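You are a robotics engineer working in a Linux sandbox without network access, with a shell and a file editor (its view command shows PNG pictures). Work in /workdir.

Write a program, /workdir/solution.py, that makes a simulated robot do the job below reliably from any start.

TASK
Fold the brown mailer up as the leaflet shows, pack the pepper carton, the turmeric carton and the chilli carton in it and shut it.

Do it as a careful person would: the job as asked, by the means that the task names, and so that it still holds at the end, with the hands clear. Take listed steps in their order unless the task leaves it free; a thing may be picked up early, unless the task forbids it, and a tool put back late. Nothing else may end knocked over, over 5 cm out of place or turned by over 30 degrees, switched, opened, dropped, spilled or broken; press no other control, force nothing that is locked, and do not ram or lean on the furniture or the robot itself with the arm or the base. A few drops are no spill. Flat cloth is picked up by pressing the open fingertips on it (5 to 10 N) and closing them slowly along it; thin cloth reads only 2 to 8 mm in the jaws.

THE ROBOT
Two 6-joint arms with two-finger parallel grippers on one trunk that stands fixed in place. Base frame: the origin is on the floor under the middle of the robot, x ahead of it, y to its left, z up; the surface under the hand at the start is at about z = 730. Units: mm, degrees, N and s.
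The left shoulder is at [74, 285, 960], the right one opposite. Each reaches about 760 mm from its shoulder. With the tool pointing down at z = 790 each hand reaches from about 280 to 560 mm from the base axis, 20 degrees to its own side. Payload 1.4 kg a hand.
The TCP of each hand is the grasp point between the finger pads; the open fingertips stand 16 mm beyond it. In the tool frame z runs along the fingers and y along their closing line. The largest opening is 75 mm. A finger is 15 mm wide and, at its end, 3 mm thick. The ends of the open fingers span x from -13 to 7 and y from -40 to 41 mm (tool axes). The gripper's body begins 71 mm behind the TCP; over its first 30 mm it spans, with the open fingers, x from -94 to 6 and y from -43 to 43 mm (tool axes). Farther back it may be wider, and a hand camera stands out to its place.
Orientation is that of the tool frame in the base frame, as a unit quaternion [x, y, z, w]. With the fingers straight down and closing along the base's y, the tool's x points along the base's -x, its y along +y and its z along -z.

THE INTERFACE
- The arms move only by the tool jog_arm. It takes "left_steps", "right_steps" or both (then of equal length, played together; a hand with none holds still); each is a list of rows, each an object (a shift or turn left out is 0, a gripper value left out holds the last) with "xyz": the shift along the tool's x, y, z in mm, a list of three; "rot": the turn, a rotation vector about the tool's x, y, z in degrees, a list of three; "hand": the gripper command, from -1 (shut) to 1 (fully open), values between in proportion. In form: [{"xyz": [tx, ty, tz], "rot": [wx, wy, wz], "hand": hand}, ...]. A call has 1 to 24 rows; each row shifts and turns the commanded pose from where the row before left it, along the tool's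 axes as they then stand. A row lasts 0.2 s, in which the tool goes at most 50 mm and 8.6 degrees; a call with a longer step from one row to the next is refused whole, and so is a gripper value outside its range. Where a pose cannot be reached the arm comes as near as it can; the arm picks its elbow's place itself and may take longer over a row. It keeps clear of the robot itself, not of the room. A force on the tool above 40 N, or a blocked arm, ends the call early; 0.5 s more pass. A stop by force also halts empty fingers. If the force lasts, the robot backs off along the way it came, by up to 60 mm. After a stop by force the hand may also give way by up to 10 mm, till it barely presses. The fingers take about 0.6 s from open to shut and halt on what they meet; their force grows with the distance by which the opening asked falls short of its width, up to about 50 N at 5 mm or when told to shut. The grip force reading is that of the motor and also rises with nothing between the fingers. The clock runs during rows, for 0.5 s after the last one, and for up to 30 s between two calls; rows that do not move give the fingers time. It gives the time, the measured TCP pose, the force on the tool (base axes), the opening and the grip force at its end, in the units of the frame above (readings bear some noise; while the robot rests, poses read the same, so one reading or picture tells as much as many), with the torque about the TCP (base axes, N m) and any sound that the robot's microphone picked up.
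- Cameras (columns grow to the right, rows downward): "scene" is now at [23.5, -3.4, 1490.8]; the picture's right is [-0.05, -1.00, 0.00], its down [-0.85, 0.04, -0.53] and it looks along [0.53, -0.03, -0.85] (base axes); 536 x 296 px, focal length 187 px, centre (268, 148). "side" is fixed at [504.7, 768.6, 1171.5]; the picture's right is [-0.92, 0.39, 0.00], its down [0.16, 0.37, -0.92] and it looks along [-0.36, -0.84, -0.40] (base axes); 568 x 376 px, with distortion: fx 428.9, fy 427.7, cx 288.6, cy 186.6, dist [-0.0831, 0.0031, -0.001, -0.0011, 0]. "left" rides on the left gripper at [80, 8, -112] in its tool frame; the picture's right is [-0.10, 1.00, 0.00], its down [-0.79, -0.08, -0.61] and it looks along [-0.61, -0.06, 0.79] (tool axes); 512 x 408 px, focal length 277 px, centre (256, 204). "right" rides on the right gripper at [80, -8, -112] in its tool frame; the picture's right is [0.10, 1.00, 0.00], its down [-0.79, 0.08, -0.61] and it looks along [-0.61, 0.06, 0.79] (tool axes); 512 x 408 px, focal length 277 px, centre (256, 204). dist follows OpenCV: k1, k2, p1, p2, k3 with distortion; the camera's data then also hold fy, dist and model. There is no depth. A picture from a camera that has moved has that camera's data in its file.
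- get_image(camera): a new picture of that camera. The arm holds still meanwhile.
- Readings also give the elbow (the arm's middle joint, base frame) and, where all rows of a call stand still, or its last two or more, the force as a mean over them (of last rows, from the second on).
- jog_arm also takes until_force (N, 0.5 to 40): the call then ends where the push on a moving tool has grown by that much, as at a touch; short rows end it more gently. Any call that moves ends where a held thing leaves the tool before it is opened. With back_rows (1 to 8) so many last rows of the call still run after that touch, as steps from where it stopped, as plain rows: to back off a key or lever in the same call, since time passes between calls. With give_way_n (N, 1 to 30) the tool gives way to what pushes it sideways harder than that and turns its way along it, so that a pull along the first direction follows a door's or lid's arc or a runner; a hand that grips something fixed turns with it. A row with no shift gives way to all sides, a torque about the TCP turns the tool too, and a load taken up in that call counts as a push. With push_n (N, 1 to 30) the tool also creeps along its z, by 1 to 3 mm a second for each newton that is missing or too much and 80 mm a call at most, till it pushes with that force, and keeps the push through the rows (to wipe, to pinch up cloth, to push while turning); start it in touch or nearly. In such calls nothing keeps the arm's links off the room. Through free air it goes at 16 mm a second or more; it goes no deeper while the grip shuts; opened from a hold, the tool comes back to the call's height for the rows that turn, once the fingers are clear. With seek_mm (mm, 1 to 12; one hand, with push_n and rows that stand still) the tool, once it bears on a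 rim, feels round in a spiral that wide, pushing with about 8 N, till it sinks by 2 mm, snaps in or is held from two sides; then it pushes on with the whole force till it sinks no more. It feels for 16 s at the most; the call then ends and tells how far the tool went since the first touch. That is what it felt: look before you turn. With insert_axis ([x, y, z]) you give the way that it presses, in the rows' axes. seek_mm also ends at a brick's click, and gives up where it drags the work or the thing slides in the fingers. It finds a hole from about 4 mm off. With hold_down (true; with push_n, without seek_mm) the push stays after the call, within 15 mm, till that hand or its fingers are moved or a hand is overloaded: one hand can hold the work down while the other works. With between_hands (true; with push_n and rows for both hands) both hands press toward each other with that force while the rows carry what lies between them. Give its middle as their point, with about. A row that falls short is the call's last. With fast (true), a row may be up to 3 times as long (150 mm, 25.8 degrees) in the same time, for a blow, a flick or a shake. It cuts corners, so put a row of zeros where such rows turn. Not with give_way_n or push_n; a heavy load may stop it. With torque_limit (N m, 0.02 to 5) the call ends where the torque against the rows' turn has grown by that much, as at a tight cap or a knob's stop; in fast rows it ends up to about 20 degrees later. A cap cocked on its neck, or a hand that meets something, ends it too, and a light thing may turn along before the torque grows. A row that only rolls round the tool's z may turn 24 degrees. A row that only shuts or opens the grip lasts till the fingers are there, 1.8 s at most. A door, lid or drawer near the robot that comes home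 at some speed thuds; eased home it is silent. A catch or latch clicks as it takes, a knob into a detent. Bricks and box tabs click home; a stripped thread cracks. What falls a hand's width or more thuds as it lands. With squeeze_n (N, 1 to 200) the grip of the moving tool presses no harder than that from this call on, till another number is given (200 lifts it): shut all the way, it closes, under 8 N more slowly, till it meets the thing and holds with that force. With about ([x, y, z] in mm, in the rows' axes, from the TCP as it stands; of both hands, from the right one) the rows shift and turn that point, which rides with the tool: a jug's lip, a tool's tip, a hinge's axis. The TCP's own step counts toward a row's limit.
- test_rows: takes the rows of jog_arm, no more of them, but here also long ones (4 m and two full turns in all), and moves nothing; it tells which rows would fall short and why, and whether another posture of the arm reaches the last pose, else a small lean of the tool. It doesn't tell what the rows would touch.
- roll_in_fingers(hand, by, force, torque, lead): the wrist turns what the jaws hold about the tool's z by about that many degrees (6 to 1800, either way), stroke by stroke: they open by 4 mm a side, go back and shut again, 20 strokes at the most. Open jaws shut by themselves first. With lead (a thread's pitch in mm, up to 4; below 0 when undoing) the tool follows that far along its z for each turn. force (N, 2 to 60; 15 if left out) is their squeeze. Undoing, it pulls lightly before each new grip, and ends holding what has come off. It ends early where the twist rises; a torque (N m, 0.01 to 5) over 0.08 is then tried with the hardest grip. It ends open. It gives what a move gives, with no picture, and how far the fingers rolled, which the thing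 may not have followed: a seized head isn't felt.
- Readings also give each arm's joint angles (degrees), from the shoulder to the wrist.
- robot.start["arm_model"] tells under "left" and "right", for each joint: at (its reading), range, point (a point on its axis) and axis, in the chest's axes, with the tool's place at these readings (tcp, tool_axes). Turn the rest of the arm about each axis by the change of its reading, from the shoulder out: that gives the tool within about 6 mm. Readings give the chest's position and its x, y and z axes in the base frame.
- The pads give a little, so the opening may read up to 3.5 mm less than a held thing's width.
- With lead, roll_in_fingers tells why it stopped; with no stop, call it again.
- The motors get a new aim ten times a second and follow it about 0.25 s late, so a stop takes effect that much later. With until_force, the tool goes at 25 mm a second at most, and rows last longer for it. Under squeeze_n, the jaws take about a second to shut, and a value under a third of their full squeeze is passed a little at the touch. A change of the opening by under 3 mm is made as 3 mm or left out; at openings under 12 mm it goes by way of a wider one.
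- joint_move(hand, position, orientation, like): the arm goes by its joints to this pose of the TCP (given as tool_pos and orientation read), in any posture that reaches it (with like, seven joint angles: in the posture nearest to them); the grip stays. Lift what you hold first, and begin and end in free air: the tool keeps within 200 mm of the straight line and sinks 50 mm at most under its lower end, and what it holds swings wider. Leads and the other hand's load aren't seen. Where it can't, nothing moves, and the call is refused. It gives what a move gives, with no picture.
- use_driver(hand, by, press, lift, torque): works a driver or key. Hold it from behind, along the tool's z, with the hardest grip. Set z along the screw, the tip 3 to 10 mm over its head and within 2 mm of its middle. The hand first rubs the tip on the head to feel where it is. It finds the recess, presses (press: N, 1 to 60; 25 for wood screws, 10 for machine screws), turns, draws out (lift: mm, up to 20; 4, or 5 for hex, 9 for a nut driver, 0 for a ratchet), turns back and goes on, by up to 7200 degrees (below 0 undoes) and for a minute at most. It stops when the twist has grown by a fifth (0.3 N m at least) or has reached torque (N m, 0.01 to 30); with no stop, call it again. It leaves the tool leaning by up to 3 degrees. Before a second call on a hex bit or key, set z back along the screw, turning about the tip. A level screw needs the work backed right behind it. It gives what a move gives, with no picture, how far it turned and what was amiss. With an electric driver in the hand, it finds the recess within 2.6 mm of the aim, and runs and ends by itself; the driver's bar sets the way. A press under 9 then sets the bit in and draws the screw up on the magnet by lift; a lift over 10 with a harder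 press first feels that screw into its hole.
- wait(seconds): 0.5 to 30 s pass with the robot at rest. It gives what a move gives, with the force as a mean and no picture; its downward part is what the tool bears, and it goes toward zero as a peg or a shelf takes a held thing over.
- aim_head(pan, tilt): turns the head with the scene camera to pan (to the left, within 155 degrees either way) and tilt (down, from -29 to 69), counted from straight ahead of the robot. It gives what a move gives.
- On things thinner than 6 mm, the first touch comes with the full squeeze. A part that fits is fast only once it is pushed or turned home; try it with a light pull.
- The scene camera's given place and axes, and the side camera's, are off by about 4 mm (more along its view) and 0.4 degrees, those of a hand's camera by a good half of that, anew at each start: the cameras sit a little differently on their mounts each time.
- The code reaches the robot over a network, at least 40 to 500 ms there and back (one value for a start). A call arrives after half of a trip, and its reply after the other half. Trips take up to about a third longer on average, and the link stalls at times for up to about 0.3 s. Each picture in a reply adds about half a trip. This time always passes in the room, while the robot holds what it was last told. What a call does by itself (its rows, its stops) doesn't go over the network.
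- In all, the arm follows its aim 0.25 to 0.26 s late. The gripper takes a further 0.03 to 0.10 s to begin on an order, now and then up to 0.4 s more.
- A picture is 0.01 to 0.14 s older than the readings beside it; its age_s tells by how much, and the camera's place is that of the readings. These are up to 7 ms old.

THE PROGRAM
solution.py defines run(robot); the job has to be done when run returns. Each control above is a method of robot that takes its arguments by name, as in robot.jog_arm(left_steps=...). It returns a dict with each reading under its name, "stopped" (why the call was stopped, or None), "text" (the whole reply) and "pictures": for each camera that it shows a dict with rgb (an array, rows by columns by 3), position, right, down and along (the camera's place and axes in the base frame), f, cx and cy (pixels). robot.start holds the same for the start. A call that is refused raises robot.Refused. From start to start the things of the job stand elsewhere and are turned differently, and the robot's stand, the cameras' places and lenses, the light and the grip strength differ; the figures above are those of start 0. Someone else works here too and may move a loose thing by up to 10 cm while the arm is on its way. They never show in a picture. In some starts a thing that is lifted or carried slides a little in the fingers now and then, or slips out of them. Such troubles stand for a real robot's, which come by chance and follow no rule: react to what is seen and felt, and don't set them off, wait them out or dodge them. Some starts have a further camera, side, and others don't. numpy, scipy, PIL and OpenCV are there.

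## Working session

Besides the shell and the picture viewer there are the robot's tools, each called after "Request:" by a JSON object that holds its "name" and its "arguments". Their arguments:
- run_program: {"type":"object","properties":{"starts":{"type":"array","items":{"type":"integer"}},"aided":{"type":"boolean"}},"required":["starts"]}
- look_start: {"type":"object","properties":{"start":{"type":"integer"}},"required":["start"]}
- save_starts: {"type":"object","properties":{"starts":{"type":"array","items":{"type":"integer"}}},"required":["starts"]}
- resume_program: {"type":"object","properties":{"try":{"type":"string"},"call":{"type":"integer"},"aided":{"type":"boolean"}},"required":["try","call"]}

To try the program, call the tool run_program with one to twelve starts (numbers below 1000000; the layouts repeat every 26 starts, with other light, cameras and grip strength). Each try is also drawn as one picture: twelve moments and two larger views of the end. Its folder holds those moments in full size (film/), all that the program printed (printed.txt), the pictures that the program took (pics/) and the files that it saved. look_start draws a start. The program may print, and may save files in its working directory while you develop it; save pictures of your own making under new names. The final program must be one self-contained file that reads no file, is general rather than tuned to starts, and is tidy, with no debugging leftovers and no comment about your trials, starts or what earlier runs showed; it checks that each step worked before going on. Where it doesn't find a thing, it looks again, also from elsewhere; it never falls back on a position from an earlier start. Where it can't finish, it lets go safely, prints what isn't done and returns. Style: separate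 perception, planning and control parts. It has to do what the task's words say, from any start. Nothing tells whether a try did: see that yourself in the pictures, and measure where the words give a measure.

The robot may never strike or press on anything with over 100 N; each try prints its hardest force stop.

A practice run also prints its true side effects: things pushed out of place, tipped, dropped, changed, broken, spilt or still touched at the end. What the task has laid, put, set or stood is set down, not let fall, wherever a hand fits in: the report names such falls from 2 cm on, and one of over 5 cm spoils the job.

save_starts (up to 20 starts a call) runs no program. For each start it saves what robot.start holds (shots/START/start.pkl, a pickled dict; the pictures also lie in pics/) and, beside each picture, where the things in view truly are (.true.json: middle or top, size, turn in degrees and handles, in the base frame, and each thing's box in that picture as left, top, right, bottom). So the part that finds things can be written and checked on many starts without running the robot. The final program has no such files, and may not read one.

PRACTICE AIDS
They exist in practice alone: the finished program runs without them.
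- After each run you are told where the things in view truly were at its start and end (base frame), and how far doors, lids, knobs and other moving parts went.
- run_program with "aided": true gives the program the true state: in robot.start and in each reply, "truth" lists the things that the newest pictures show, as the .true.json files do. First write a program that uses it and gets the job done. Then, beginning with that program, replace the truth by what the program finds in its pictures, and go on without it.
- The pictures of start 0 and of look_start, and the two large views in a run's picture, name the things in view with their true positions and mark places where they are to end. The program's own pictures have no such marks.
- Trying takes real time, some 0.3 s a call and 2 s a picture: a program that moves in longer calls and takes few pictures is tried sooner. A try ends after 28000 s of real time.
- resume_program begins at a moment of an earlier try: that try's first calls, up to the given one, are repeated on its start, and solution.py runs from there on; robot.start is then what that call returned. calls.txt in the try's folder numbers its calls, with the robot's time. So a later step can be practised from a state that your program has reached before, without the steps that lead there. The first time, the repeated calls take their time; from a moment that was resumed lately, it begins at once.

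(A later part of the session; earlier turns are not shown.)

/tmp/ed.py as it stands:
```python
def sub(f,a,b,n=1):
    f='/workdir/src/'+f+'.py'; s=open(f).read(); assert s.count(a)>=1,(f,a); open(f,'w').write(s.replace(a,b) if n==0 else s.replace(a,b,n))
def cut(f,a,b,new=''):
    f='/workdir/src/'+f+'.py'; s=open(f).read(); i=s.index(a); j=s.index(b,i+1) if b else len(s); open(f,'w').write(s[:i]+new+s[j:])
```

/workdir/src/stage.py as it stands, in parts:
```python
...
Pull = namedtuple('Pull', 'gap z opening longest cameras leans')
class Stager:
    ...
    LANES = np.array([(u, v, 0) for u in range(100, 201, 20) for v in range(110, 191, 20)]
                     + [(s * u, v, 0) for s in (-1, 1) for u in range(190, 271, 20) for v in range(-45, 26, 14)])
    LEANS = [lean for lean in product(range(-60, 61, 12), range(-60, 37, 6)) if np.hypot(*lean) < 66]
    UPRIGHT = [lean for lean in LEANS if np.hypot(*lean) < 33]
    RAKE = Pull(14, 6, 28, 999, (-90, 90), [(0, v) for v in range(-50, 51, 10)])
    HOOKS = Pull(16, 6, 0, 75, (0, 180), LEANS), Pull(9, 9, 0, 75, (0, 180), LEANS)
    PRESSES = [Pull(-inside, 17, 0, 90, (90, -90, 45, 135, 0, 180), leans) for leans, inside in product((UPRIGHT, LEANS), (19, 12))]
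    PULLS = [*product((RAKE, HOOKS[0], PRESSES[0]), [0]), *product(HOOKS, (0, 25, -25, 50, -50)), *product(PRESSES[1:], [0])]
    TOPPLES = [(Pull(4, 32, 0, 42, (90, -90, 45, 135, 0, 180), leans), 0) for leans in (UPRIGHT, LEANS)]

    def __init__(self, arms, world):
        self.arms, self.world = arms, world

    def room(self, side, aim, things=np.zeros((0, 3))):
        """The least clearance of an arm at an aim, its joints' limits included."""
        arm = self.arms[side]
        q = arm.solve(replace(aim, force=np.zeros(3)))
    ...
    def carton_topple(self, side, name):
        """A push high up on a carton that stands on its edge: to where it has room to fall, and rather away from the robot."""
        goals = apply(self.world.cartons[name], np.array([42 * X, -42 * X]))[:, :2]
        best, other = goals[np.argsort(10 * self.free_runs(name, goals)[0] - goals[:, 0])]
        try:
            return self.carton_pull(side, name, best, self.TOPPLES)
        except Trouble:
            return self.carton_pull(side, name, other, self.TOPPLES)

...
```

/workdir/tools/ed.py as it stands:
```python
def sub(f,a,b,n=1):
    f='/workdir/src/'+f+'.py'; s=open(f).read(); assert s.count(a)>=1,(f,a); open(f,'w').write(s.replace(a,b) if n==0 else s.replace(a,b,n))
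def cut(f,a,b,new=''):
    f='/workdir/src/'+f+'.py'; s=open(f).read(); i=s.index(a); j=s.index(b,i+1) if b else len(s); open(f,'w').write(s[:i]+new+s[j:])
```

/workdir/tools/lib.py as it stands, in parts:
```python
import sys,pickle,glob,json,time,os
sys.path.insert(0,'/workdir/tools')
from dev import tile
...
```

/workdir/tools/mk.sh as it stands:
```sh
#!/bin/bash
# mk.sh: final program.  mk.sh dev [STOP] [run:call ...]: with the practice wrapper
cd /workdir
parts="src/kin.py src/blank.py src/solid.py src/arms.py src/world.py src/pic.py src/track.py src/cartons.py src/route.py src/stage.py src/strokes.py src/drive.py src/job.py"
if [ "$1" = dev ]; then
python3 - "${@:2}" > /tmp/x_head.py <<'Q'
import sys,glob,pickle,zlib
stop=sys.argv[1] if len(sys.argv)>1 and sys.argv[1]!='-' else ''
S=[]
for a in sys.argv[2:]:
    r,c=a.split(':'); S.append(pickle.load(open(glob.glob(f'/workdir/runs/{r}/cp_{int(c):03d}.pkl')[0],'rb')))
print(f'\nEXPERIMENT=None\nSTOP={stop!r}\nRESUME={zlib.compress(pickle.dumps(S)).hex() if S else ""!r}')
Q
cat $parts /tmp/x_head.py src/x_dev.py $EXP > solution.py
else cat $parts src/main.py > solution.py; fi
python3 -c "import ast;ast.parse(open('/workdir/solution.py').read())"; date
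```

Request:
{"name": "run_program", "arguments": {"starts": [10,15,20], "aided": true}}

```text
start 10: the program ran to its end; ended at 100 s after 61 calls; force stops 0; side effects: none; picture: runs/067_start10/film.png
truly, at the start (base frame, mm): brown mailer middle [400.0, 29.0, 741.0], turned -171.0 degrees; pepper carton middle [184.0, 120.0, 748.0], turned -130.0 degrees; brown mailer inside top [400.0, 25.0, 742.0], turned -171.0 degrees; turmeric carton middle [544.0, -255.0, 748.0], turned 122.0 degrees; chilli carton middle [629.0, -329.0, 748.0], turned 107.0 degrees; brown mailer right front ear middle [287.0, 83.0, 741.0], turned to -0.0 degrees (shut 90.0, open 0.0); brown mailer front wall middle [389.0, 100.0, 741.0], turned to 0.0 degrees (shut 90.0, open 0.0); brown mailer right outer wall middle [289.0, 12.0, 741.0], turned to 0.0 degrees (shut 90.0, open 0.0); brown mailer right wall top middle [261.0, 8.0, 741.0], turned to -0.0 degrees (shut 90.0, open 0.0); brown mailer right inner wall middle [234.0, 4.0, 741.0], turned to -0.0 degrees (shut 90.0, open 0.0); brown mailer right back ear middle [308.0, -56.0, 741.0], turned to 0.0 degrees (shut 90.0, open 0.0); brown mailer back wall middle [410.0, -42.0, 741.0], turned to -0.0 degrees (shut 90.0, open 0.0); sample parcel work board middle [449.0, -18.0, 735.0], turned -45.0 degrees; brown mailer left front ear middle [491.0, 114.0, 741.0], turned to -0.0 degrees (shut 90.0, open 0.0); brown mailer left outer wall middle [510.0, 46.0, 741.0], turned to 0.0 degrees (shut 90.0, open 0.0); brown mailer right lid wing middle [326.0, -128.0, 741.0], turned to 0.0 degrees (shut 90.0, open 0.0)
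truly, at the end (base frame, mm): 
truly, parts that move: brown mailer right front ear turns from 90 (shut) to 0 (open) degrees: -0 at the start, -0 to -0 on the way, -0 at the end; brown mailer front wall turns from 90 (shut) to 0 (open) degrees: 0 at the start, 0 to 0 on the way, 0 at the end; brown mailer right outer wall turns from 90 (shut) to 0 (open) degrees: 0 at the start, 0 to 0 on the way, -0 at the end; brown mailer right wall top turns from 90 (shut) to 0 (open) degrees: -0 at the start, -0 to -0 on the way, 0 at the end; brown mailer right inner wall turns from 90 (shut) to 0 (open) degrees: -0 at the start, -0 to -0 on the way, 0 at the end; brown mailer right back ear turns from 90 (shut) to 0 (open) degrees: 0 at the start, 0 to 0 on the way, 0 at the end; brown mailer back wall turns from 90 (shut) to 0 (open) degrees: -0 at the start, -0 to -0 on the way, -0 at the end; brown mailer left front ear turns from 90 (shut) to 0 (open) degrees: -0 at the start, -0 to -0 on the way, -0 at the end
flipped? 30.5 {'centre': [182.0, 120.0, 748.0], 'yaw': -130.0}
seen 34.9 {'centre': [182.0, 120.0, 748.0], 'yaw': -130.0}
believed [181.9 122.1 748.5]
flipped? 45.5 {'centre': [180.0, 120.0, 748.0], 'yaw': -130.0}
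seen 49.9 {'centre': [180.0, 120.0, 748.0], 'yaw': -130.0}
believed [179.9 121.8 748.5]
flipped? 60.6 {'centre': [196.0, 140.0, 760.0], 'yaw': -130.0}
seen 97.8 {'centre': [212.0, 164.0, 760.0], 'yaw': 58.0}
believed [229.  197.8 748.5]
seen again 97.8 {'centre': [212.0, 164.0, 760.0], 'yaw': 58.0}
ALL DONE 97.8

start 15: the program ran to its end; ended at 80 s after 51 calls; force stops 0; side effects: none; picture: runs/067_start15/film.png
truly, at the start (base frame, mm): brown mailer middle [366.0, -30.0, 741.0], turned -45.0 degrees; pepper carton middle [209.0, 223.0, 748.0], turned 76.0 degrees; brown mailer inside top [368.0, -28.0, 742.0], turned -45.0 degrees; turmeric carton middle [601.0, -270.0, 748.0], turned 161.0 degrees; chilli carton middle [641.0, -203.0, 748.0], turned -148.0 degrees; brown mailer right front ear middle [389.0, -153.0, 741.0], turned to -0.0 degrees (shut 90.0, open 0.0); brown mailer left back ear middle [342.0, 92.0, 741.0], turned to 0.0 degrees (shut 90.0, open 0.0); brown mailer left wall top middle [266.0, 69.0, 741.0], turned to -0.0 degrees (shut 90.0, open 0.0); brown mailer left outer wall middle [286.0, 49.0, 741.0], turned to 0.0 degrees (shut 90.0, open 0.0); brown mailer left inner wall middle [247.0, 88.0, 741.0], turned to -0.0 degrees (shut 90.0, open 0.0); brown mailer left lid wing middle [399.0, 139.0, 741.0], turned to 0.0 degrees (shut 90.0, open 0.0); brown mailer front wall middle [315.0, -81.0, 741.0], turned to 0.0 degrees (shut 90.0, open 0.0); brown mailer right outer wall middle [445.0, -110.0, 741.0], turned to 0.0 degrees (shut 90.0, open 0.0); brown mailer right wall top middle [465.0, -130.0, 741.0], turned to -0.0 degrees (shut 90.0, open 0.0); brown mailer back wall middle [417.0, 21.0, 741.0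], turned to -0.0 degrees (shut 90.0, open 0.0); brown mailer left front ear middle [243.0, -7.0, 741.0], turned to -0.0 degrees (shut 90.0, open 0.0)
truly, at the end (base frame, mm): brown mailer middle [366.0, -30.0, 741.0], turned -45.0 degrees; pepper carton middle [215.0, 279.0, 760.0], turned 97.0 degrees; brown mailer inside top [368.0, -28.0, 742.0], turned -45.0 degrees; turmeric carton middle [601.0, -270.0, 748.0], turned 161.0 degrees; chilli carton middle [641.0, -203.0, 748.0], turned -148.0 degrees; kitchen scale middle [106.0, 672.0, 769.0], turned -45.0 degrees; jar lid middle [325.0, 792.0, 869.0], turned -45.0 degrees; brown mailer right front ear middle [389.0, -153.0, 741.0], turned to -0.0 degrees (shut 90.0, open 0.0); bean jar middle [325.0, 792.0, 816.0], turned -45.0 degrees; brown mailer left lid wing middle [399.0, 139.0, 741.0], turned to 0.0 degrees (shut 90.0, open 0.0); brown mailer left inner wall middle [247.0, 88.0, 741.0], turned to 0.0 degrees (shut 90.0, open 0.0); brown mailer left back ear middle [342.0, 92.0, 741.0], turned to 0.0 degrees (shut 90.0, open 0.0); brown mailer right inner wall middle [484.0, -149.0, 741.0], turned to 0.0 degrees (shut 90.0, open 0.0); brown mailer front wall middle [315.0, -81.0, 741.0], turned to 0.0 degrees (shut 90.0, open 0.0); brown mailer right wall top middle [465.0, -130.0, 741.0], turned to 0.0 degrees (shut 90.0, open 0.0); brown mailer left wall top middle [266.0, 69.0, 741.0], turned to 0.0 degrees (shut 90.0, open 0.0)
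truly, parts that move: brown mailer right front ear turns from 90 (shut) to 0 (open) degrees: -0 at the start, -0 to -0 on the way, -0 at the end; brown mailer left back ear turns from 90 (shut) to 0 (open) degrees: 0 at the start, 0 to 0 on the way, 0 at the end; brown mailer left wall top turns from 90 (shut) to 0 (open) degrees: -0 at the start, -0 to -0 on the way, 0 at the end; brown mailer left outer wall turns from 90 (shut) to 0 (open) degrees: 0 at the start, 0 to 0 on the way, -0 at the end; brown mailer left inner wall turns from 90 (shut) to 0 (open) degrees: -0 at the start, -0 to -0 on the way, 0 at the end; brown mailer left lid wing turns from 90 (shut) to 0 (open) degrees: 0 at the start, 0 to 0 on the way, 0 at the end; brown mailer front wall turns from 90 (shut) to 0 (open) degrees: 0 at the start, 0 to 0 on the way, 0 at the end; brown mailer right outer wall turns from 90 (shut) to 0 (open) degrees: 0 at the start, 0 to 0 on the way, -0 at the end
flipped? 34.3 {'centre': [208.0, 222.0, 748.0], 'yaw': 76.0}
seen 34.3 {'centre': [208.0, 222.0, 748.0], 'yaw': 76.0}
believed [208.  220.7 748.5]
flipped? 43.1 {'centre': [213.0, 247.0, 760.0], 'yaw': 76.0}
seen 68.4 {'centre': [215.0, 279.0, 760.0], 'yaw': 97.0}
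believed [217.4 304.  748.5]
seen again 78.8 {'centre': [215.0, 279.0, 760.0], 'yaw': 97.0}
ALL DONE 78.8

start 20: the program ran to its end; ended at 58 s after 36 calls; force stops 0; side effects: none; picture: runs/067_start20/film.png
truly, at the start (base frame, mm): brown mailer middle [453.0, 17.0, 741.0], turned -45.0 degrees; pepper carton middle [248.0, 286.0, 748.0], turned -171.0 degrees; brown mailer inside top [456.0, 20.0, 742.0], turned -45.0 degrees; turmeric carton middle [707.0, -219.0, 748.0], turned -176.0 degrees; chilli carton middle [738.0, -125.0, 748.0], turned -68.0 degrees; brown mailer left inner wall middle [334.0, 136.0, 741.0], turned to -0.0 degrees (shut 90.0, open 0.0); brown mailer left wall top middle [354.0, 116.0, 741.0], turned to -0.0 degrees (shut 90.0, open 0.0); brown mailer left outer wall middle [374.0, 96.0, 741.0], turned to 0.0 degrees (shut 90.0, open 0.0); brown mailer left front ear middle [330.0, 40.0, 741.0], turned to -0.0 degrees (shut 90.0, open 0.0); brown mailer left back ear middle [430.0, 140.0, 741.0], turned to 0.0 degrees (shut 90.0, open 0.0); brown mailer front wall middle [402.0, -34.0, 741.0], turned to 0.0 degrees (shut 90.0, open 0.0); brown mailer left lid wing middle [486.0, 187.0, 741.0], turned to 0.0 degrees (shut 90.0, open 0.0); brown mailer back wall middle [504.0, 68.0, 741.0], turned to -0.0 degrees (shut 90.0, open 0.0); sample parcel work board middle [501.0, 65.0, 735.0], turned -45.0 degrees; brown mailer right front ear middle [476.0, -105.0, 741.0], turned to -0.0 degrees (shut 90.0, open 0.0); brown mailer lid middle [554.0, 118.0, 741.0], turned to -0.0 degrees (shut 90.0, open 0.0)
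truly, at the end (base frame, mm): brown mailer middle [453.0, 17.0, 741.0], turned -45.0 degrees; pepper carton middle [253.0, 286.0, 748.0], turned -171.0 degrees; brown mailer inside top [456.0, 20.0, 742.0], turned -45.0 degrees; turmeric carton middle [707.0, -219.0, 748.0], turned -176.0 degrees; chilli carton middle [738.0, -125.0, 748.0], turned -68.0 degrees; brown mailer right front ear middle [476.0, -105.0, 741.0], turned to -0.0 degrees (shut 90.0, open 0.0); brown mailer left inner wall middle [334.0, 136.0, 741.0], turned to 0.0 degrees (shut 90.0, open 0.0); brown mailer front wall middle [402.0, -34.0, 741.0], turned to 0.0 degrees (shut 90.0, open 0.0); brown mailer left wall top middle [354.0, 116.0, 741.0], turned to 0.0 degrees (shut 90.0, open 0.0); brown mailer right outer wall middle [532.0, -62.0, 741.0], turned to -0.0 degrees (shut 90.0, open 0.0); brown mailer right wall top middle [552.0, -82.0, 741.0], turned to 0.0 degrees (shut 90.0, open 0.0); brown mailer left back ear middle [430.0, 140.0, 741.0], turned to 0.0 degrees (shut 90.0, open 0.0); brown mailer right inner wall middle [572.0, -102.0, 741.0], turned to 0.0 degrees (shut 90.0, open 0.0); brown mailer left lid wing middle [486.0, 187.0, 741.0], turned to 0.0 degrees (shut 90.0, open 0.0); brown mailer left outer wall middle [374.0, 96.0, 741.0], turned to -0.0 degrees (shut 90.0, open 0.0); brown mailer right back ear middle [575.0, -6.0, 741.0], turned to 0.0 degrees (shut 90.0, open 0.0)
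truly, parts that move: brown mailer left inner wall turns from 90 (shut) to 0 (open) degrees: -0 at the start, -0 to -0 on the way, 0 at the end; brown mailer left wall top turns from 90 (shut) to 0 (open) degrees: -0 at the start, -0 to -0 on the way, 0 at the end; brown mailer left outer wall turns from 90 (shut) to 0 (open) degrees: 0 at the start, 0 to 0 on the way, -0 at the end; brown mailer left front ear turns from 90 (shut) to 0 (open) degrees: -0 at the start, -0 to -0 on the way, -0 at the end; brown mailer left back ear turns from 90 (shut) to 0 (open) degrees: 0 at the start, 0 to 0 on the way, 0 at the end; brown mailer front wall turns from 90 (shut) to 0 (open) degrees: 0 at the start, 0 to 0 on the way, 0 at the end; brown mailer left lid wing turns from 90 (shut) to 0 (open) degrees: 0 at the start, 0 to 0 on the way, 0 at the end; brown mailer back wall turns from 90 (shut) to 0 (open) degrees: -0 at the start, -0 to -0 on the way, -0 at the end
flipped? 35.7 {'centre': [248.0, 286.0, 748.0], 'yaw': -170.0}
seen 35.7 {'centre': [248.0, 286.0, 748.0], 'yaw': -170.0}
believed [249.4 286.3 748.5]
flipped? 45.9 {'centre': [254.0, 287.0, 748.0], 'yaw': -171.0}
seen 45.9 {'centre': [254.0, 287.0, 748.0], 'yaw': -171.0}
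believed [254.9 286.3 748.5]
flipped? 56.3 {'centre': [253.0, 286.0, 748.0], 'yaw': -171.0}
seen 56.3 {'centre': [253.0, 286.0, 748.0], 'yaw': -171.0}
believed [254.5 287.  748.5]
ALL DONE 56.3
```

```bash
cd /workdir && cp old/solution_066.py solution.py
```

```text
(no output)
```

```bash
cd /workdir && python3 - <<'E'
import sys; sys.path.insert(0,'/workdir/tools')
from ed import *
sub('stage',"Pull(4, 32, 0, 42, (90","Pull(-20, 40, 0, 36, (90")
sub('stage',"np.array([42 * X, -42 * X])","np.array([36 * X, -36 * X])")
sub('stage',"A push high up on a carton that stands on its edge: to where","A pull at the top of a carton that stands on its edge: to where")
E
grep -v "look\|reach" runs/067_start10/trace.txt | tail -22 | cut -c1-130; EXP=/tmp/exp.py tools/mk.sh dev -
```

```text
#24 35s cartons pepper ~1 at[182. 120.] d[-0.1  2.1 -0.5]
#26 41s run/EXPERIMENT M400,29,-171 |l [-186 -129   12] F[ 6 -2 20] w0
#27 43s run/EXPERIMENT M400,29,-171 |l [-179 -133   12] F[-0  4 11] w0
#28 46s run/EXPERIMENT M400,29,-171 |l [-154 -152   73] F[ 0  0 -2] w54
#31 46s cartons pepper ~9 at[180. 120.] d[-4.1  1.4  0.2]
#33 50s cartons pepper ~2 at[180. 120.] d[-0.1  1.8  1. ]
#35 56s run/EXPERIMENT M400,29,-171 |l [-183 -131   12] F[ 7 -3 18] w0
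#36 58s run/EXPERIMENT M400,29,-171 |l [-165 -152    5] F[1 0 2] w0
#37 61s run/EXPERIMENT M400,29,-171 |l [-156 -156   72] F[-0  0 -2] w54
#40 61s cartons
#42 65s cartons
#45 74s see_carton/sweep M400,29,-171 |l [-207 -123   37] F[-1 -0  5] w0
#46 75s see_carton/sweep M400,29,-171 |l [-201 -128   36] F[ 1  1 -0] w0
#47 77s see_carton/sweep M400,29,-171 |l [-178 -151   34] F[1 2 2] w0
#48 79s see_carton/sweep M400,29,-171 |l [-157 -153   85] F[-0  1 -1] w45
#50 83s cartons
#52 89s see_carton/sweep M400,29,-171 |l [-184 -142   31] F[-0  0  1] w0
#53 90s see_carton/sweep M400,29,-171 |l [-179 -148   32] F[ 2  2 -1] w0
#54 91s see_carton/sweep M400,29,-171 |l [-152 -178   31] F[ 1  1 -2] w0
#55 93s see_carton/sweep M400,29,-171 |l [-153 -167   89] F[ 1 -0 -1] w54
#60 98s cartons pepper ~2 at[212. 164.] d[17.  33.8  1.2]
#61 98s cartons pepper ~2 at[212. 164.] d[17.1 33.9  2. ]
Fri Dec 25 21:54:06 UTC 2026
```

Request:
{"name": "run_program", "arguments": {"starts": [10,15], "aided": true}}

```text
start 10: the program ran to its end; ended at 83 s after 49 calls; force stops 0; side effects: none; picture: runs/068_start10/film.png
truly, at the start (base frame, mm): brown mailer middle [400.0, 29.0, 741.0], turned -171.0 degrees; pepper carton middle [184.0, 120.0, 748.0], turned -130.0 degrees; brown mailer inside top [400.0, 25.0, 742.0], turned -171.0 degrees; turmeric carton middle [544.0, -255.0, 748.0], turned 122.0 degrees; chilli carton middle [629.0, -329.0, 748.0], turned 107.0 degrees; brown mailer right front ear middle [287.0, 83.0, 741.0], turned to -0.0 degrees (shut 90.0, open 0.0); brown mailer front wall middle [389.0, 100.0, 741.0], turned to 0.0 degrees (shut 90.0, open 0.0); brown mailer right outer wall middle [289.0, 12.0, 741.0], turned to 0.0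 degrees (shut 90.0, open 0.0); brown mailer right wall top middle [261.0, 8.0, 741.0], turned to -0.0 degrees (shut 90.0, open 0.0); brown mailer right inner wall middle [234.0, 4.0, 741.0], turned to -0.0 degrees (shut 90.0, open 0.0); brown mailer right back ear middle [308.0, -56.0, 741.0], turned to 0.0 degrees (shut 90.0, open 0.0); brown mailer back wall middle [410.0, -42.0, 741.0], turned to -0.0 degrees (shut 90.0, open 0.0); sample parcel work board middle [449.0, -18.0, 735.0], turned -45.0 degrees; brown mailer left front ear middle [491.0, 114.0, 741.0], turned to -0.0 degrees (shut 90.0, open 0.0); brown mailer left outer wall middle [510.0, 46.0, 741.0], turned to 0.0 degrees (shut 90.0, open 0.0); brown mailer right lid wing middle [326.0, -128.0, 741.0], turned to 0.0 degrees (shut 90.0, open 0.0)
truly, at the end (base frame, mm): brown mailer middle [400.0, 29.0, 741.0], turned -171.0 degrees; pepper carton middle [208.0, 160.0, 748.0], turned 50.0 degrees; brown mailer inside top [400.0, 25.0, 742.0], turned -171.0 degrees; turmeric carton middle [544.0, -255.0, 748.0], turned 122.0 degrees; chilli carton middle [629.0, -329.0, 748.0], turned 107.0 degrees; brown mailer right lid wing middle [326.0, -128.0, 741.0], turned to 0.0 degrees (shut 90.0, open 0.0); brown mailer tuck flap middle [431.0, -179.0, 741.0], turned to -0.0 degrees (shut 90.0, open 0.0); brown mailer lid middle [421.0, -112.0, 741.0], turned to 0.0 degrees (shut 90.0, open 0.0); brown mailer right front ear middle [287.0, 83.0, 741.0], turned to -0.0 degrees (shut 90.0, open 0.0); brown mailer right back ear middle [308.0, -56.0, 741.0], turned to 0.0 degrees (shut 90.0, open 0.0); brown mailer front wall middle [389.0, 100.0, 741.0], turned to 0.0 degrees (shut 90.0, open 0.0);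 brown mailer back wall middle [410.0, -42.0, 741.0], turned to -0.0 degrees (shut 90.0, open 0.0); brown mailer left lid wing middle [517.0, -99.0, 741.0], turned to 0.0 degrees (shut 90.0, open 0.0); brown mailer right outer wall middle [289.0, 12.0, 741.0], turned to -0.0 degrees (shut 90.0, open 0.0); sample parcel work board middle [449.0, -18.0, 735.0], turned -45.0 degrees; brown mailer right wall top middle [261.0, 8.0, 741.0], turned to 0.0 degrees (shut 90.0, open 0.0)
truly, parts that move: brown mailer right front ear turns from 90 (shut) to 0 (open) degrees: -0 at the start, -0 to -0 on the way, -0 at the end; brown mailer front wall turns from 90 (shut) to 0 (open) degrees: 0 at the start, 0 to 0 on the way, 0 at the end; brown mailer right outer wall turns from 90 (shut) to 0 (open) degrees: 0 at the start, 0 to 0 on the way, -0 at the end; brown mailer right wall top turns from 90 (shut) to 0 (open) degrees: -0 at the start, -0 to -0 on the way, 0 at the end; brown mailer right inner wall turns from 90 (shut) to 0 (open) degrees: -0 at the start, -0 to -0 on the way, 0 at the end; brown mailer right back ear turns from 90 (shut) to 0 (open) degrees: 0 at the start, 0 to 0 on the way, 0 at the end; brown mailer back wall turns from 90 (shut) to 0 (open) degrees: -0 at the start, -0 to -0 on the way, -0 at the end; brown mailer left front ear turns from 90 (shut) to 0 (open) degrees: -0 at the start, -0 to -0 on the way, -0 at the end
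flipped? 31.4 {'centre': [182.0, 120.0, 748.0], 'yaw': -130.0}
seen 35.8 {'centre': [182.0, 120.0, 748.0], 'yaw': -130.0}
believed [181.4 121.3 748.5]
flipped? 46.6 {'centre': [180.0, 120.0, 748.0], 'yaw': -130.0}
seen 51.7 {'centre': [180.0, 120.0, 748.0], 'yaw': -130.0}
believed [179.4 121.1 748.5]
flipped? 62.7 {'centre': [196.0, 141.0, 760.0], 'yaw': -130.0}
seen 82.6 {'centre': [208.0, 160.0, 748.0], 'yaw': 50.0}
believed [205.2 162.7 748.5]
ALL DONE 82.6

start 15: the program ran to its end; ended at 69 s after 43 calls; force stops 0; side effects: none; picture: runs/068_start15/film.png
truly, at the start (base frame, mm): brown mailer middle [366.0, -30.0, 741.0], turned -45.0 degrees; pepper carton middle [209.0, 223.0, 748.0], turned 76.0 degrees; brown mailer inside top [368.0, -28.0, 742.0], turned -45.0 degrees; turmeric carton middle [601.0, -270.0, 748.0], turned 161.0 degrees; chilli carton middle [641.0, -203.0, 748.0], turned -148.0 degrees; brown mailer right front ear middle [389.0, -153.0, 741.0], turned to -0.0 degrees (shut 90.0, open 0.0); brown mailer left back ear middle [342.0, 92.0, 741.0], turned to 0.0 degrees (shut 90.0, open 0.0); brown mailer left wall top middle [266.0, 69.0, 741.0], turned to -0.0 degrees (shut 90.0, open 0.0); brown mailer left outer wall middle [286.0, 49.0, 741.0], turned to 0.0 degrees (shut 90.0, open 0.0); brown mailer left inner wall middle [247.0, 88.0, 741.0], turned to -0.0 degrees (shut 90.0, open 0.0); brown mailer left lid wing middle [399.0, 139.0, 741.0], turned to 0.0 degrees (shut 90.0, open 0.0); brown mailer front wall middle [315.0, -81.0, 741.0], turned to 0.0 degrees (shut 90.0, open 0.0); brown mailer right outer wall middle [445.0, -110.0, 741.0], turned to 0.0 degrees (shut 90.0, open 0.0);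 brown mailer right wall top middle [465.0, -130.0, 741.0], turned to -0.0 degrees (shut 90.0, open 0.0); brown mailer back wall middle [417.0, 21.0, 741.0], turned to -0.0 degrees (shut 90.0, open 0.0); brown mailer left front ear middle [243.0, -7.0, 741.0], turned to -0.0 degrees (shut 90.0, open 0.0)
truly, at the end (base frame, mm): brown mailer middle [366.0, -30.0, 741.0], turned -45.0 degrees; pepper carton middle [221.0, 274.0, 748.0], turned -104.0 degrees; brown mailer inside top [368.0, -28.0, 742.0], turned -45.0 degrees; turmeric carton middle [601.0, -270.0, 748.0], turned 161.0 degrees; chilli carton middle [641.0, -203.0, 748.0], turned -148.0 degrees; kitchen scale middle [106.0, 672.0, 769.0], turned -45.0 degrees; jar lid middle [325.0, 792.0, 869.0], turned -45.0 degrees; brown mailer right front ear middle [389.0, -153.0, 741.0], turned to -0.0 degrees (shut 90.0, open 0.0); bean jar middle [325.0, 792.0, 816.0], turned -45.0 degrees; brown mailer left lid wing middle [399.0, 139.0, 741.0], turned to 0.0 degrees (shut 90.0, open 0.0); brown mailer left inner wall middle [247.0, 88.0, 741.0], turned to 0.0 degrees (shut 90.0, open 0.0); brown mailer left back ear middle [342.0, 92.0, 741.0], turned to 0.0 degrees (shut 90.0, open 0.0); brown mailer right inner wall middle [484.0, -149.0, 741.0], turned to 0.0 degrees (shut 90.0, open 0.0); brown mailer front wall middle [315.0, -81.0, 741.0], turned to 0.0 degrees (shut 90.0, open 0.0); brown mailer right wall top middle [465.0, -130.0, 741.0], turned to 0.0 degrees (shut 90.0, open 0.0); brown mailer right outer wall middle [445.0, -110.0, 741.0], turned to -0.0 degrees (shut 90.0, open 0.0)
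truly, parts that move: brown mailer right front ear turns from 90 (shut) to 0 (open) degrees: -0 at the start, -0 to -0 on the way, -0 at the end; brown mailer left back ear turns from 90 (shut) to 0 (open) degrees: 0 at the start, 0 to 0 on the way, 0 at the end; brown mailer left wall top turns from 90 (shut) to 0 (open) degrees: -0 at the start, -0 to -0 on the way, 0 at the end; brown mailer left outer wall turns from 90 (shut) to 0 (open) degrees: 0 at the start, 0 to 0 on the way, -0 at the end; brown mailer left inner wall turns from 90 (shut) to 0 (open) degrees: -0 at the start, -0 to -0 on the way, 0 at the end; brown mailer left lid wing turns from 90 (shut) to 0 (open) degrees: 0 at the start, 0 to 0 on the way, 0 at the end; brown mailer front wall turns from 90 (shut) to 0 (open) degrees: 0 at the start, 0 to 0 on the way, 0 at the end; brown mailer right outer wall turns from 90 (shut) to 0 (open) degrees: 0 at the start, 0 to 0 on the way, -0 at the end
flipped? 43.3 {'centre': [215.0, 250.0, 760.0], 'yaw': 76.0}
seen 67.9 {'centre': [221.0, 274.0, 748.0], 'yaw': -104.0}
believed [224.8 274.7 748.5]
ALL DONE 67.9
```

```bash
cd /workdir && cp old/solution_066.py solution.py; for s in 10 15; do grep -v "look\|reach" runs/068_start$s/trace.txt | tail -12 | cut -c1-130; done
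```

```text
#31 47s cartons pepper ~8 at[180. 120.] d[-3.3  1.6 -0.5]
#33 52s cartons pepper ~2 at[180. 120.] d[-0.6  1.1  1. ]
#35 58s run/EXPERIMENT M400,29,-171 |l [-183 -132   11] F[ 5 -1 16] w0
#36 60s run/EXPERIMENT M400,29,-171 |l [-167 -150    5] F[-0 -2  1] w0
#37 63s run/EXPERIMENT M400,29,-171 |l [-156 -156   74] F[-1  1 -2] w54
#40 63s cartons
#42 68s cartons
#44 75s see_carton/sweep M400,29,-171 |l [-180 -138   35] F[ 7 -0 18] w0
#45 76s see_carton/sweep M400,29,-171 |l [-177 -138   35] F[ 4  3 12] w0
#46 77s see_carton/sweep M400,29,-171 |l [-153 -167   32] F[-0  1  1] w0
#47 79s see_carton/sweep M400,29,-171 |l [-158 -161   97] F[-2 -1 -2] w60
#49 83s cartons pepper ~1 at[208. 160.] d[-2.8  2.7  0.2]
#22 31s cartons pepper ~2 at[209. 223.] d[3.5 0.9 0.5]
#24 39s run/EXPERIMENT M366,-30,-45 |l [300  93  13] F[ 2  6 16] w0
#25 40s run/EXPERIMENT M366,-30,-45 |l [314 118   4] F[-1 -0  2] w0
#26 43s run/EXPERIMENT M366,-30,-45 |l [318 126  74] F[-1  0 -2] w53
#29 43s cartons
#31 49s cartons
#33 56s see_carton/sweep M366,-30,-45 |l [304  97  37] F[ 3  4 20] w0
#34 57s see_carton/sweep M366,-30,-45 |l [304 100  38] F[-2  3 13] w0
#35 58s see_carton/sweep M366,-30,-45 |l [323 132  35] F[-0 -0  1] w0
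#36 60s see_carton/sweep M366,-30,-45 |l [313 121  98] F[ 1  1 -2] w53
#38 63s cartons pepper ~8 at[221. 274.] d[-1.7 -0.3  0.5]
#43 68s cartons pepper ~2 at[221. 274.] d[3.8 0.7 0.5]
```

```bash
cd /workdir && tools/mk.sh && cp solution.py old/solution_069.py && cp -r src old/src_069 && diff old/solution_066.py solution.py | grep '^>' | cut -c1-170; grep -nE "open\(|pickle|truth|spy|Spy|TODO" solution.py; python3 -m pyflakes solution.py 2>/dev/null | head
```

```text
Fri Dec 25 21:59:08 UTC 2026
> CARTON, CARTON_ON_EDGE = np.array([40.0, 62.0, 17.0]), np.array([17.0, 62.0, 40.0])
> CUBE = np.array([(u, v, z) for u in (-0.5, 0.5) for v in (-0.5, 0.5) for z in (-0.5, 0.5)])
>     def outlines(self, x, size):
>         corners, _ = self.picture.project(apply(level(*x, BOARD_Z + size[2] / 2), CUBE * size))
>     def find(self, name, size=CARTON):
>         picture, (hull, known), middle = self.picture, self.blob(name), BOARD_Z + size[2] / 2
>         centre = picture.on_plane(self.pixels[patch].mean(0), middle)
>         points = picture.on_plane(self.pixels, middle + 6)
>         score = lambda x: 100 * sum(self.cover(hull, pixels) @ w for hull, w in zip(self.outlines(x, size), weights)) / patch[near].sum()
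>         whole, top = self.outlines(x, size)
>         return (doubt, level(*x, middle)) if fit > 60 and of_whole > 0.2 else None
>     def find_on_edge(self, picture, name):
>         """Notes a carton that stands on its long edge on the board, and tells whether it does."""
>         if (sight := CartonFinder(picture, self.world).find(name, CARTON_ON_EDGE)) and sight[0] < 6:
>             self.world.note_carton(name, sight[1])
>             return name in self.world.cartons
>         return False
> 
>     PULLS = [*product((RAKE, HOOKS[0], PRESSES[0]), [0]), *product(HOOKS, (0, 25, -25, 50, -50)), *product(PRESSES[1:], [0])]
>     TOPPLES = [(Pull(-20, 40, 0, 36, (90, -90, 45, 135, 0, 180), leans), 0) for leans in (UPRIGHT, LEANS)]
>     def carton_pull(self, side, name, goal, pulls=PULLS):
>     def carton_topple(self, side, name):
>         """A pull at the top of a carton that stands on its edge: to where it has room to fall, and rather away from the robot."""
>         goals = apply(self.world.cartons[name], np.array([36 * X, -36 * X]))[:, :2]
>         best, other = goals[np.argsort(10 * self.free_runs(name, goals)[0] - goals[:, 0])]
>         try:
>             return self.carton_pull(side, name, best, self.TOPPLES)
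>         except Trouble:
>             return self.carton_pull(side, name, other, self.TOPPLES)
> 
>         """Looks for a carton with one hand from where it is, then from above its last place, then from the head.
> 
>         One that stands on its edge is laid flat again."""
>                     picture = self.eyes.picture(side)
>                     if (doubt := self.eyes.find_cartons([picture], [name]).get(name, 99)) < 6:
>                     if doubt > 15 and self.eyes.find_on_edge(picture, name):
>                         self.sweep(side, name, *self.stager.carton_topple(side, name))
>                         place = self.world.cartons[name][:2, 3]
>         if self.still_there(side, name):
>             self.sweep(side, name, *self.stager.carton_pull(side, name, goal))
>             self.see_carton(side, name)
> 
>     def sweep(self, side, name, first, last, end):
>         """The fingertips come down at a carton, take it along to its end place and lift off."""
>         for _ in range(12):
>         raise Failure(f'the {name} carton cannot be taken')
```

Request:
{"name": "run_program", "arguments": {"starts": [1050,1051,1052,1053,1054,1055,1056,1057,1058,1059]}}

```text
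start 1050: the program ran to its end; ended at 726 s after 328 calls; force stops 0; side effects: none; picture: runs/069_start1050/film.png
truly, at the start (base frame, mm): brown mailer middle [400.0, 29.0, 741.0], turned -171.0 degrees; pepper carton middle [184.0, 120.0, 748.0], turned -130.0 degrees; brown mailer inside top [400.0, 25.0, 742.0], turned -171.0 degrees; turmeric carton middle [544.0, -255.0, 748.0], turned 122.0 degrees; chilli carton middle [629.0, -329.0, 748.0], turned 107.0 degrees; brown mailer right front ear middle [287.0, 83.0, 741.0], turned to -0.0 degrees (shut 90.0, open 0.0); brown mailer right outer wall middle [289.0, 12.0, 741.0], turned to 0.0 degrees (shut 90.0, open 0.0); brown mailer right wall top middle [261.0, 8.0, 741.0], turned to -0.0 degrees (shut 90.0, open 0.0); brown mailer right inner wall middle [234.0, 4.0, 741.0], turned to -0.0 degrees (shut 90.0, open 0.0); brown mailer right back ear middle [308.0, -56.0, 741.0], turned to 0.0 degrees (shut 90.0, open 0.0); brown mailer front wall middle [389.0, 100.0, 741.0], turned to 0.0 degrees (shut 90.0, open 0.0); brown mailer back wall middle [410.0, -42.0, 741.0], turned to -0.0 degrees (shut 90.0, open 0.0); brown mailer right lid wing middle [326.0, -128.0, 741.0], turned to 0.0 degrees (shut 90.0, open 0.0); sample parcel work board middle [449.0, -18.0, 735.0], turned -45.0 degrees; brown mailer tuck flap middle [431.0, -179.0, 741.0], turned to -0.0 degrees (shut 90.0, open 0.0); brown mailer lid middle [421.0, -112.0, 741.0], turned to -0.0 degrees (shut 90.0, open 0.0)
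truly, at the end (base frame, mm): brown mailer middle [378.0, -22.0, 741.0], turned -93.0 degrees; pepper carton middle [393.0, 19.0, 750.0], turned -96.0 degrees; brown mailer inside top [382.0, -22.0, 742.0], turned -93.0 degrees; turmeric carton middle [388.0, -21.0, 750.0], turned 84.0 degrees; chilli carton middle [381.0, -60.0, 750.0], turned 84.0 degrees; brown mailer right wall top middle [374.0, -106.0, 793.0], turned to 90.4 degrees (shut 90.0, open 0.0); brown mailer left wall top middle [383.0, 62.0, 793.0], turned to 89.7 degrees (shut 90.0, open 0.0); brown mailer right front ear middle [347.0, -104.0, 766.0], turned to 89.4 degrees (shut 90.0, open 0.0); brown mailer right lid wing middle [374.0, -95.0, 772.0], turned to 103.3 degrees (shut 90.0, open 0.0); brown mailer left front ear middle [356.0, 63.0, 766.0], turned to 89.4 degrees (shut 90.0, open 0.0); brown mailer left lid wing middle [382.0, 55.0, 772.0], turned to 92.5 degrees (shut 90.0, open 0.0); brown mailer right outer wall middle [374.0, -108.0, 767.0], turned to 89.5 degrees (shut 90.0, open 0.0); brown mailer right inner wall middle [374.0, -103.0, 768.0], turned to 88.8 degrees (shut 90.0, open 0.0); brown mailer left inner wall middle [382.0, 59.0, 768.0], turned to 89.5 degrees (shut 90.0, open 0.0); brown mailer left outer wall middle [383.0, 64.0, 767.0], turned to 89.5 degrees (shut 90.0, open 0.0); brown mailer lid middle [378.0, -22.0, 791.0], turned to 91.2 degrees (shut 90.0, open 0.0)
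truly, parts that move: brown mailer right front ear turns from 90 (shut) to 0 (open) degrees: -0 at the start, -16 to 172 on the way, 89.4 at the end; brown mailer right outer wall turns from 90 (shut) to 0 (open) degrees: 0 at the start, 0 to 90.5 on the way, 89.5 at the end; brown mailer right wall top turns from 90 (shut) to 0 (open) degrees: -0 at the start, -0 to 101.3 on the way, 90.4 at the end; brown mailer right inner wall turns from 90 (shut) to 0 (open) degrees: -0 at the start, -0 to 107 on the way, 88.8 at the end; brown mailer right back ear turns from 90 (shut) to 0 (open) degrees: 0 at the start, -41.6 to 166.8 on the way, 89.4 at the end; brown mailer front wall turns from 90 (shut) to 0 (open) degrees: 0 at the start, 0 to 146.6 on the way, 89.1 at the end; brown mailer back wall turns from 90 (shut) to 0 (open) degrees: -0 at the start, -0.1 to 156.3 on the way, 91.4 at the end; brown mailer right lid wing turns from 90 (shut) to 0 (open) degrees: 0 at the start, 0 to 172.1 on the way, 103.3 at the end

start 1051: the program ran to its end; ended at 572 s after 308 calls; force stops 0; side effects: none; picture: runs/069_start1051/film.png
truly, at the start (base frame, mm): brown mailer middle [435.0, -63.0, 741.0], turned -46.0 degrees; pepper carton middle [272.0, 220.0, 748.0], turned 31.0 degrees; brown mailer inside top [438.0, -60.0, 742.0], turned -46.0 degrees; turmeric carton middle [694.0, -294.0, 748.0], turned -10.0 degrees; chilli carton middle [658.0, -108.0, 748.0], turned 100.0 degrees; brown mailer left inner wall middle [318.0, 57.0, 741.0], turned to -0.0 degrees (shut 90.0, open 0.0); brown mailer left wall top middle [337.0, 38.0, 741.0], turned to -0.0 degrees (shut 90.0, open 0.0); brown mailer left outer wall middle [357.0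, 17.0, 741.0], turned to 0.0 degrees (shut 90.0, open 0.0); brown mailer left back ear middle [413.0, 60.0, 741.0], turned to 0.0 degrees (shut 90.0, open 0.0); brown mailer left front ear middle [313.0, -38.0, 741.0], turned to -0.0 degrees (shut 90.0, open 0.0); brown mailer left lid wing middle [471.0, 106.0, 741.0], turned to 0.0 degrees (shut 90.0, open 0.0); brown mailer front wall middle [384.0, -113.0, 741.0], turned to 0.0 degrees (shut 90.0, open 0.0); brown mailer back wall middle [487.0, -13.0, 741.0], turned to -0.0 degrees (shut 90.0, open 0.0); brown mailer right front ear middle [456.0, -186.0, 741.0], turned to -0.0 degrees (shut 90.0, open 0.0); brown mailer lid middle [537.0, 37.0, 741.0], turned to -0.0 degrees (shut 90.0, open 0.0); sample parcel work board middle [520.0, -18.0, 735.0], turned -45.0 degrees
truly, at the end (base frame, mm): brown mailer middle [378.0, 9.0, 741.0], turned -92.0 degrees; pepper carton middle [392.0, 52.0, 750.0], turned 85.0 degrees; brown mailer inside top [382.0, 9.0, 742.0], turned -92.0 degrees; turmeric carton middle [391.0, 12.0, 750.0], turned -95.0 degrees; chilli carton middle [381.0, -27.0, 750.0], turned 84.0 degrees; brown mailer right wall top middle [375.0, -75.0, 793.0], turned to 88.9 degrees (shut 90.0, open 0.0); brown mailer left wall top middle [382.0, 93.0, 793.0], turned to 89.2 degrees (shut 90.0, open 0.0); brown mailer right front ear middle [348.0, -74.0, 766.0], turned to 89.4 degrees (shut 90.0, open 0.0); brown mailer right lid wing middle [375.0, -64.0, 772.0], turned to 103.3 degrees (shut 90.0, open 0.0); brown mailer left front ear middle [355.0, 94.0, 766.0], turned to 89.4 degrees (shut 90.0, open 0.0); brown mailer right inner wall middle [375.0, -72.0, 768.0], turned to 90.3 degrees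 (shut 90.0, open 0.0); brown mailer right outer wall middle [375.0, -77.0, 767.0], turned to 89.5 degrees (shut 90.0, open 0.0); brown mailer left lid wing middle [381.0, 85.0, 772.0], turned to 92.7 degrees (shut 90.0, open 0.0); brown mailer left inner wall middle [382.0, 90.0, 768.0], turned to 90.0 degrees (shut 90.0, open 0.0); brown mailer left outer wall middle [382.0, 95.0, 767.0], turned to 89.5 degrees (shut 90.0, open 0.0); brown mailer lid middle [378.0, 9.0, 791.0], turned to 91.2 degrees (shut 90.0, open 0.0)
truly, parts that move: brown mailer left inner wall turns from 90 (shut) to 0 (open) degrees: -0 at the start, -0 to 113.9 on the way, 90 at the end; brown mailer left wall top turns from 90 (shut) to 0 (open) degrees: -0 at the start, -0.9 to 102.5 on the way, 89.2 at the end; brown mailer left outer wall turns from 90 (shut) to 0 (open) degrees: 0 at the start, -0.1 to 90.5 on the way, 89.5 at the end; brown mailer left back ear turns from 90 (shut) to 0 (open) degrees: 0 at the start, -34.1 to 172 on the way, 89.4 at the end; brown mailer left front ear turns from 90 (shut) to 0 (open) degrees: -0 at the start, -4.4 to 172 on the way, 89.4 at the end; brown mailer left lid wing turns from 90 (shut) to 0 (open) degrees: 0 at the start, -8.8 to 172.1 on the way, 92.7 at the end; brown mailer front wall turns from 90 (shut) to 0 (open) degrees: 0 at the start, 0 to 146.7 on the way, 89 at the end; brown mailer back wall turns from 90 (shut) to 0 (open) degrees: -0 at the start, -0 to 154.6 on the way, 91.5 at the end

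start 1052: the program ran to its end; ended at 653 s after 344 calls; force stops 0; side effects: none; picture: runs/069_start1052/film.png
truly, at the start (base frame, mm): brown mailer middle [401.0, 5.0, 741.0], turned -45.0 degrees; pepper carton middle [269.0, 255.0, 748.0], turned -87.0 degrees; brown mailer inside top [404.0, 8.0, 742.0], turned -45.0 degrees; turmeric carton middle [562.0, -238.0, 748.0], turned 148.0 degrees; chilli carton middle [467.0, -187.0, 748.0], turned 124.0 degrees; brown mailer left wall top middle [302.0, 104.0, 741.0], turned to -0.0 degrees (shut 90.0, open 0.0); brown mailer left inner wall middle [282.0, 124.0, 741.0], turned to -0.0 degrees (shut 90.0, open 0.0); brown mailer left outer wall middle [322.0, 84.0, 741.0], turned to 0.0 degrees (shut 90.0, open 0.0); brown mailer left back ear middle [378.0, 128.0, 741.0], turned to 0.0 degrees (shut 90.0, open 0.0); brown mailer left front ear middle [278.0, 28.0, 741.0], turned to -0.0 degrees (shut 90.0, open 0.0); brown mailer left lid wing middle [434.0, 175.0, 741.0], turned to 0.0 degrees (shut 90.0, open 0.0); brown mailer back wall middle [452.0, 56.0, 741.0], turned to -0.0 degrees (shut 90.0, open 0.0); sample parcel work board middle [449.0, 53.0, 735.0], turned -45.0 degrees; brown mailer front wall middle [350.0, -46.0, 741.0], turned to 0.0 degrees (shut 90.0, open 0.0); brown mailer lid middle [502.0, 106.0, 741.0], turned to -0.0 degrees (shut 90.0, open 0.0); brown mailer tuck flap middle [550.0, 154.0, 741.0], turned to -0.0 degrees (shut 90.0, open 0.0)
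truly, at the end (base frame, mm): brown mailer middle [379.0, 0.0, 741.0], turned -93.0 degrees; pepper carton middle [388.0, 38.0, 750.0], turned -94.0 degrees; brown mailer inside top [383.0, 0.0, 742.0], turned -93.0 degrees; turmeric carton middle [389.0, -2.0, 750.0], turned 86.0 degrees; chilli carton middle [385.0, -41.0, 750.0], turned -94.0 degrees; brown mailer right wall top middle [374.0, -83.0, 793.0], turned to 90.0 degrees (shut 90.0, open 0.0); brown mailer left wall top middle [384.0, 84.0, 793.0], turned to 91.0 degrees (shut 90.0, open 0.0); brown mailer right front ear middle [348.0, -82.0, 766.0], turned to 89.4 degrees (shut 90.0, open 0.0); brown mailer left front ear middle [357.0, 85.0, 766.0], turned to 89.4 degrees (shut 90.0, open 0.0); brown mailer right lid wing middle [375.0, -73.0, 772.0], turned to 103.3 degrees (shut 90.0, open 0.0); brown mailer left lid wing middle [383.0, 77.0, 772.0], turned to 91.4 degrees (shut 90.0, open 0.0); brown mailer right outer wall middle [374.0, -86.0, 767.0], turned to 89.5 degrees (shut 90.0, open 0.0); brown mailer right inner wall middle [375.0, -81.0, 768.0], turned to 89.2 degrees (shut 90.0, open 0.0); brown mailer left inner wall middle [384.0, 81.0, 768.0], turned to 88.2 degrees (shut 90.0, open 0.0); brown mailer left outer wall middle [384.0, 86.0, 767.0], turned to 89.5 degrees (shut 90.0, open 0.0); brown mailer lid middle [379.0, 0.0, 791.0], turned to 91.2 degrees (shut 90.0, open 0.0)
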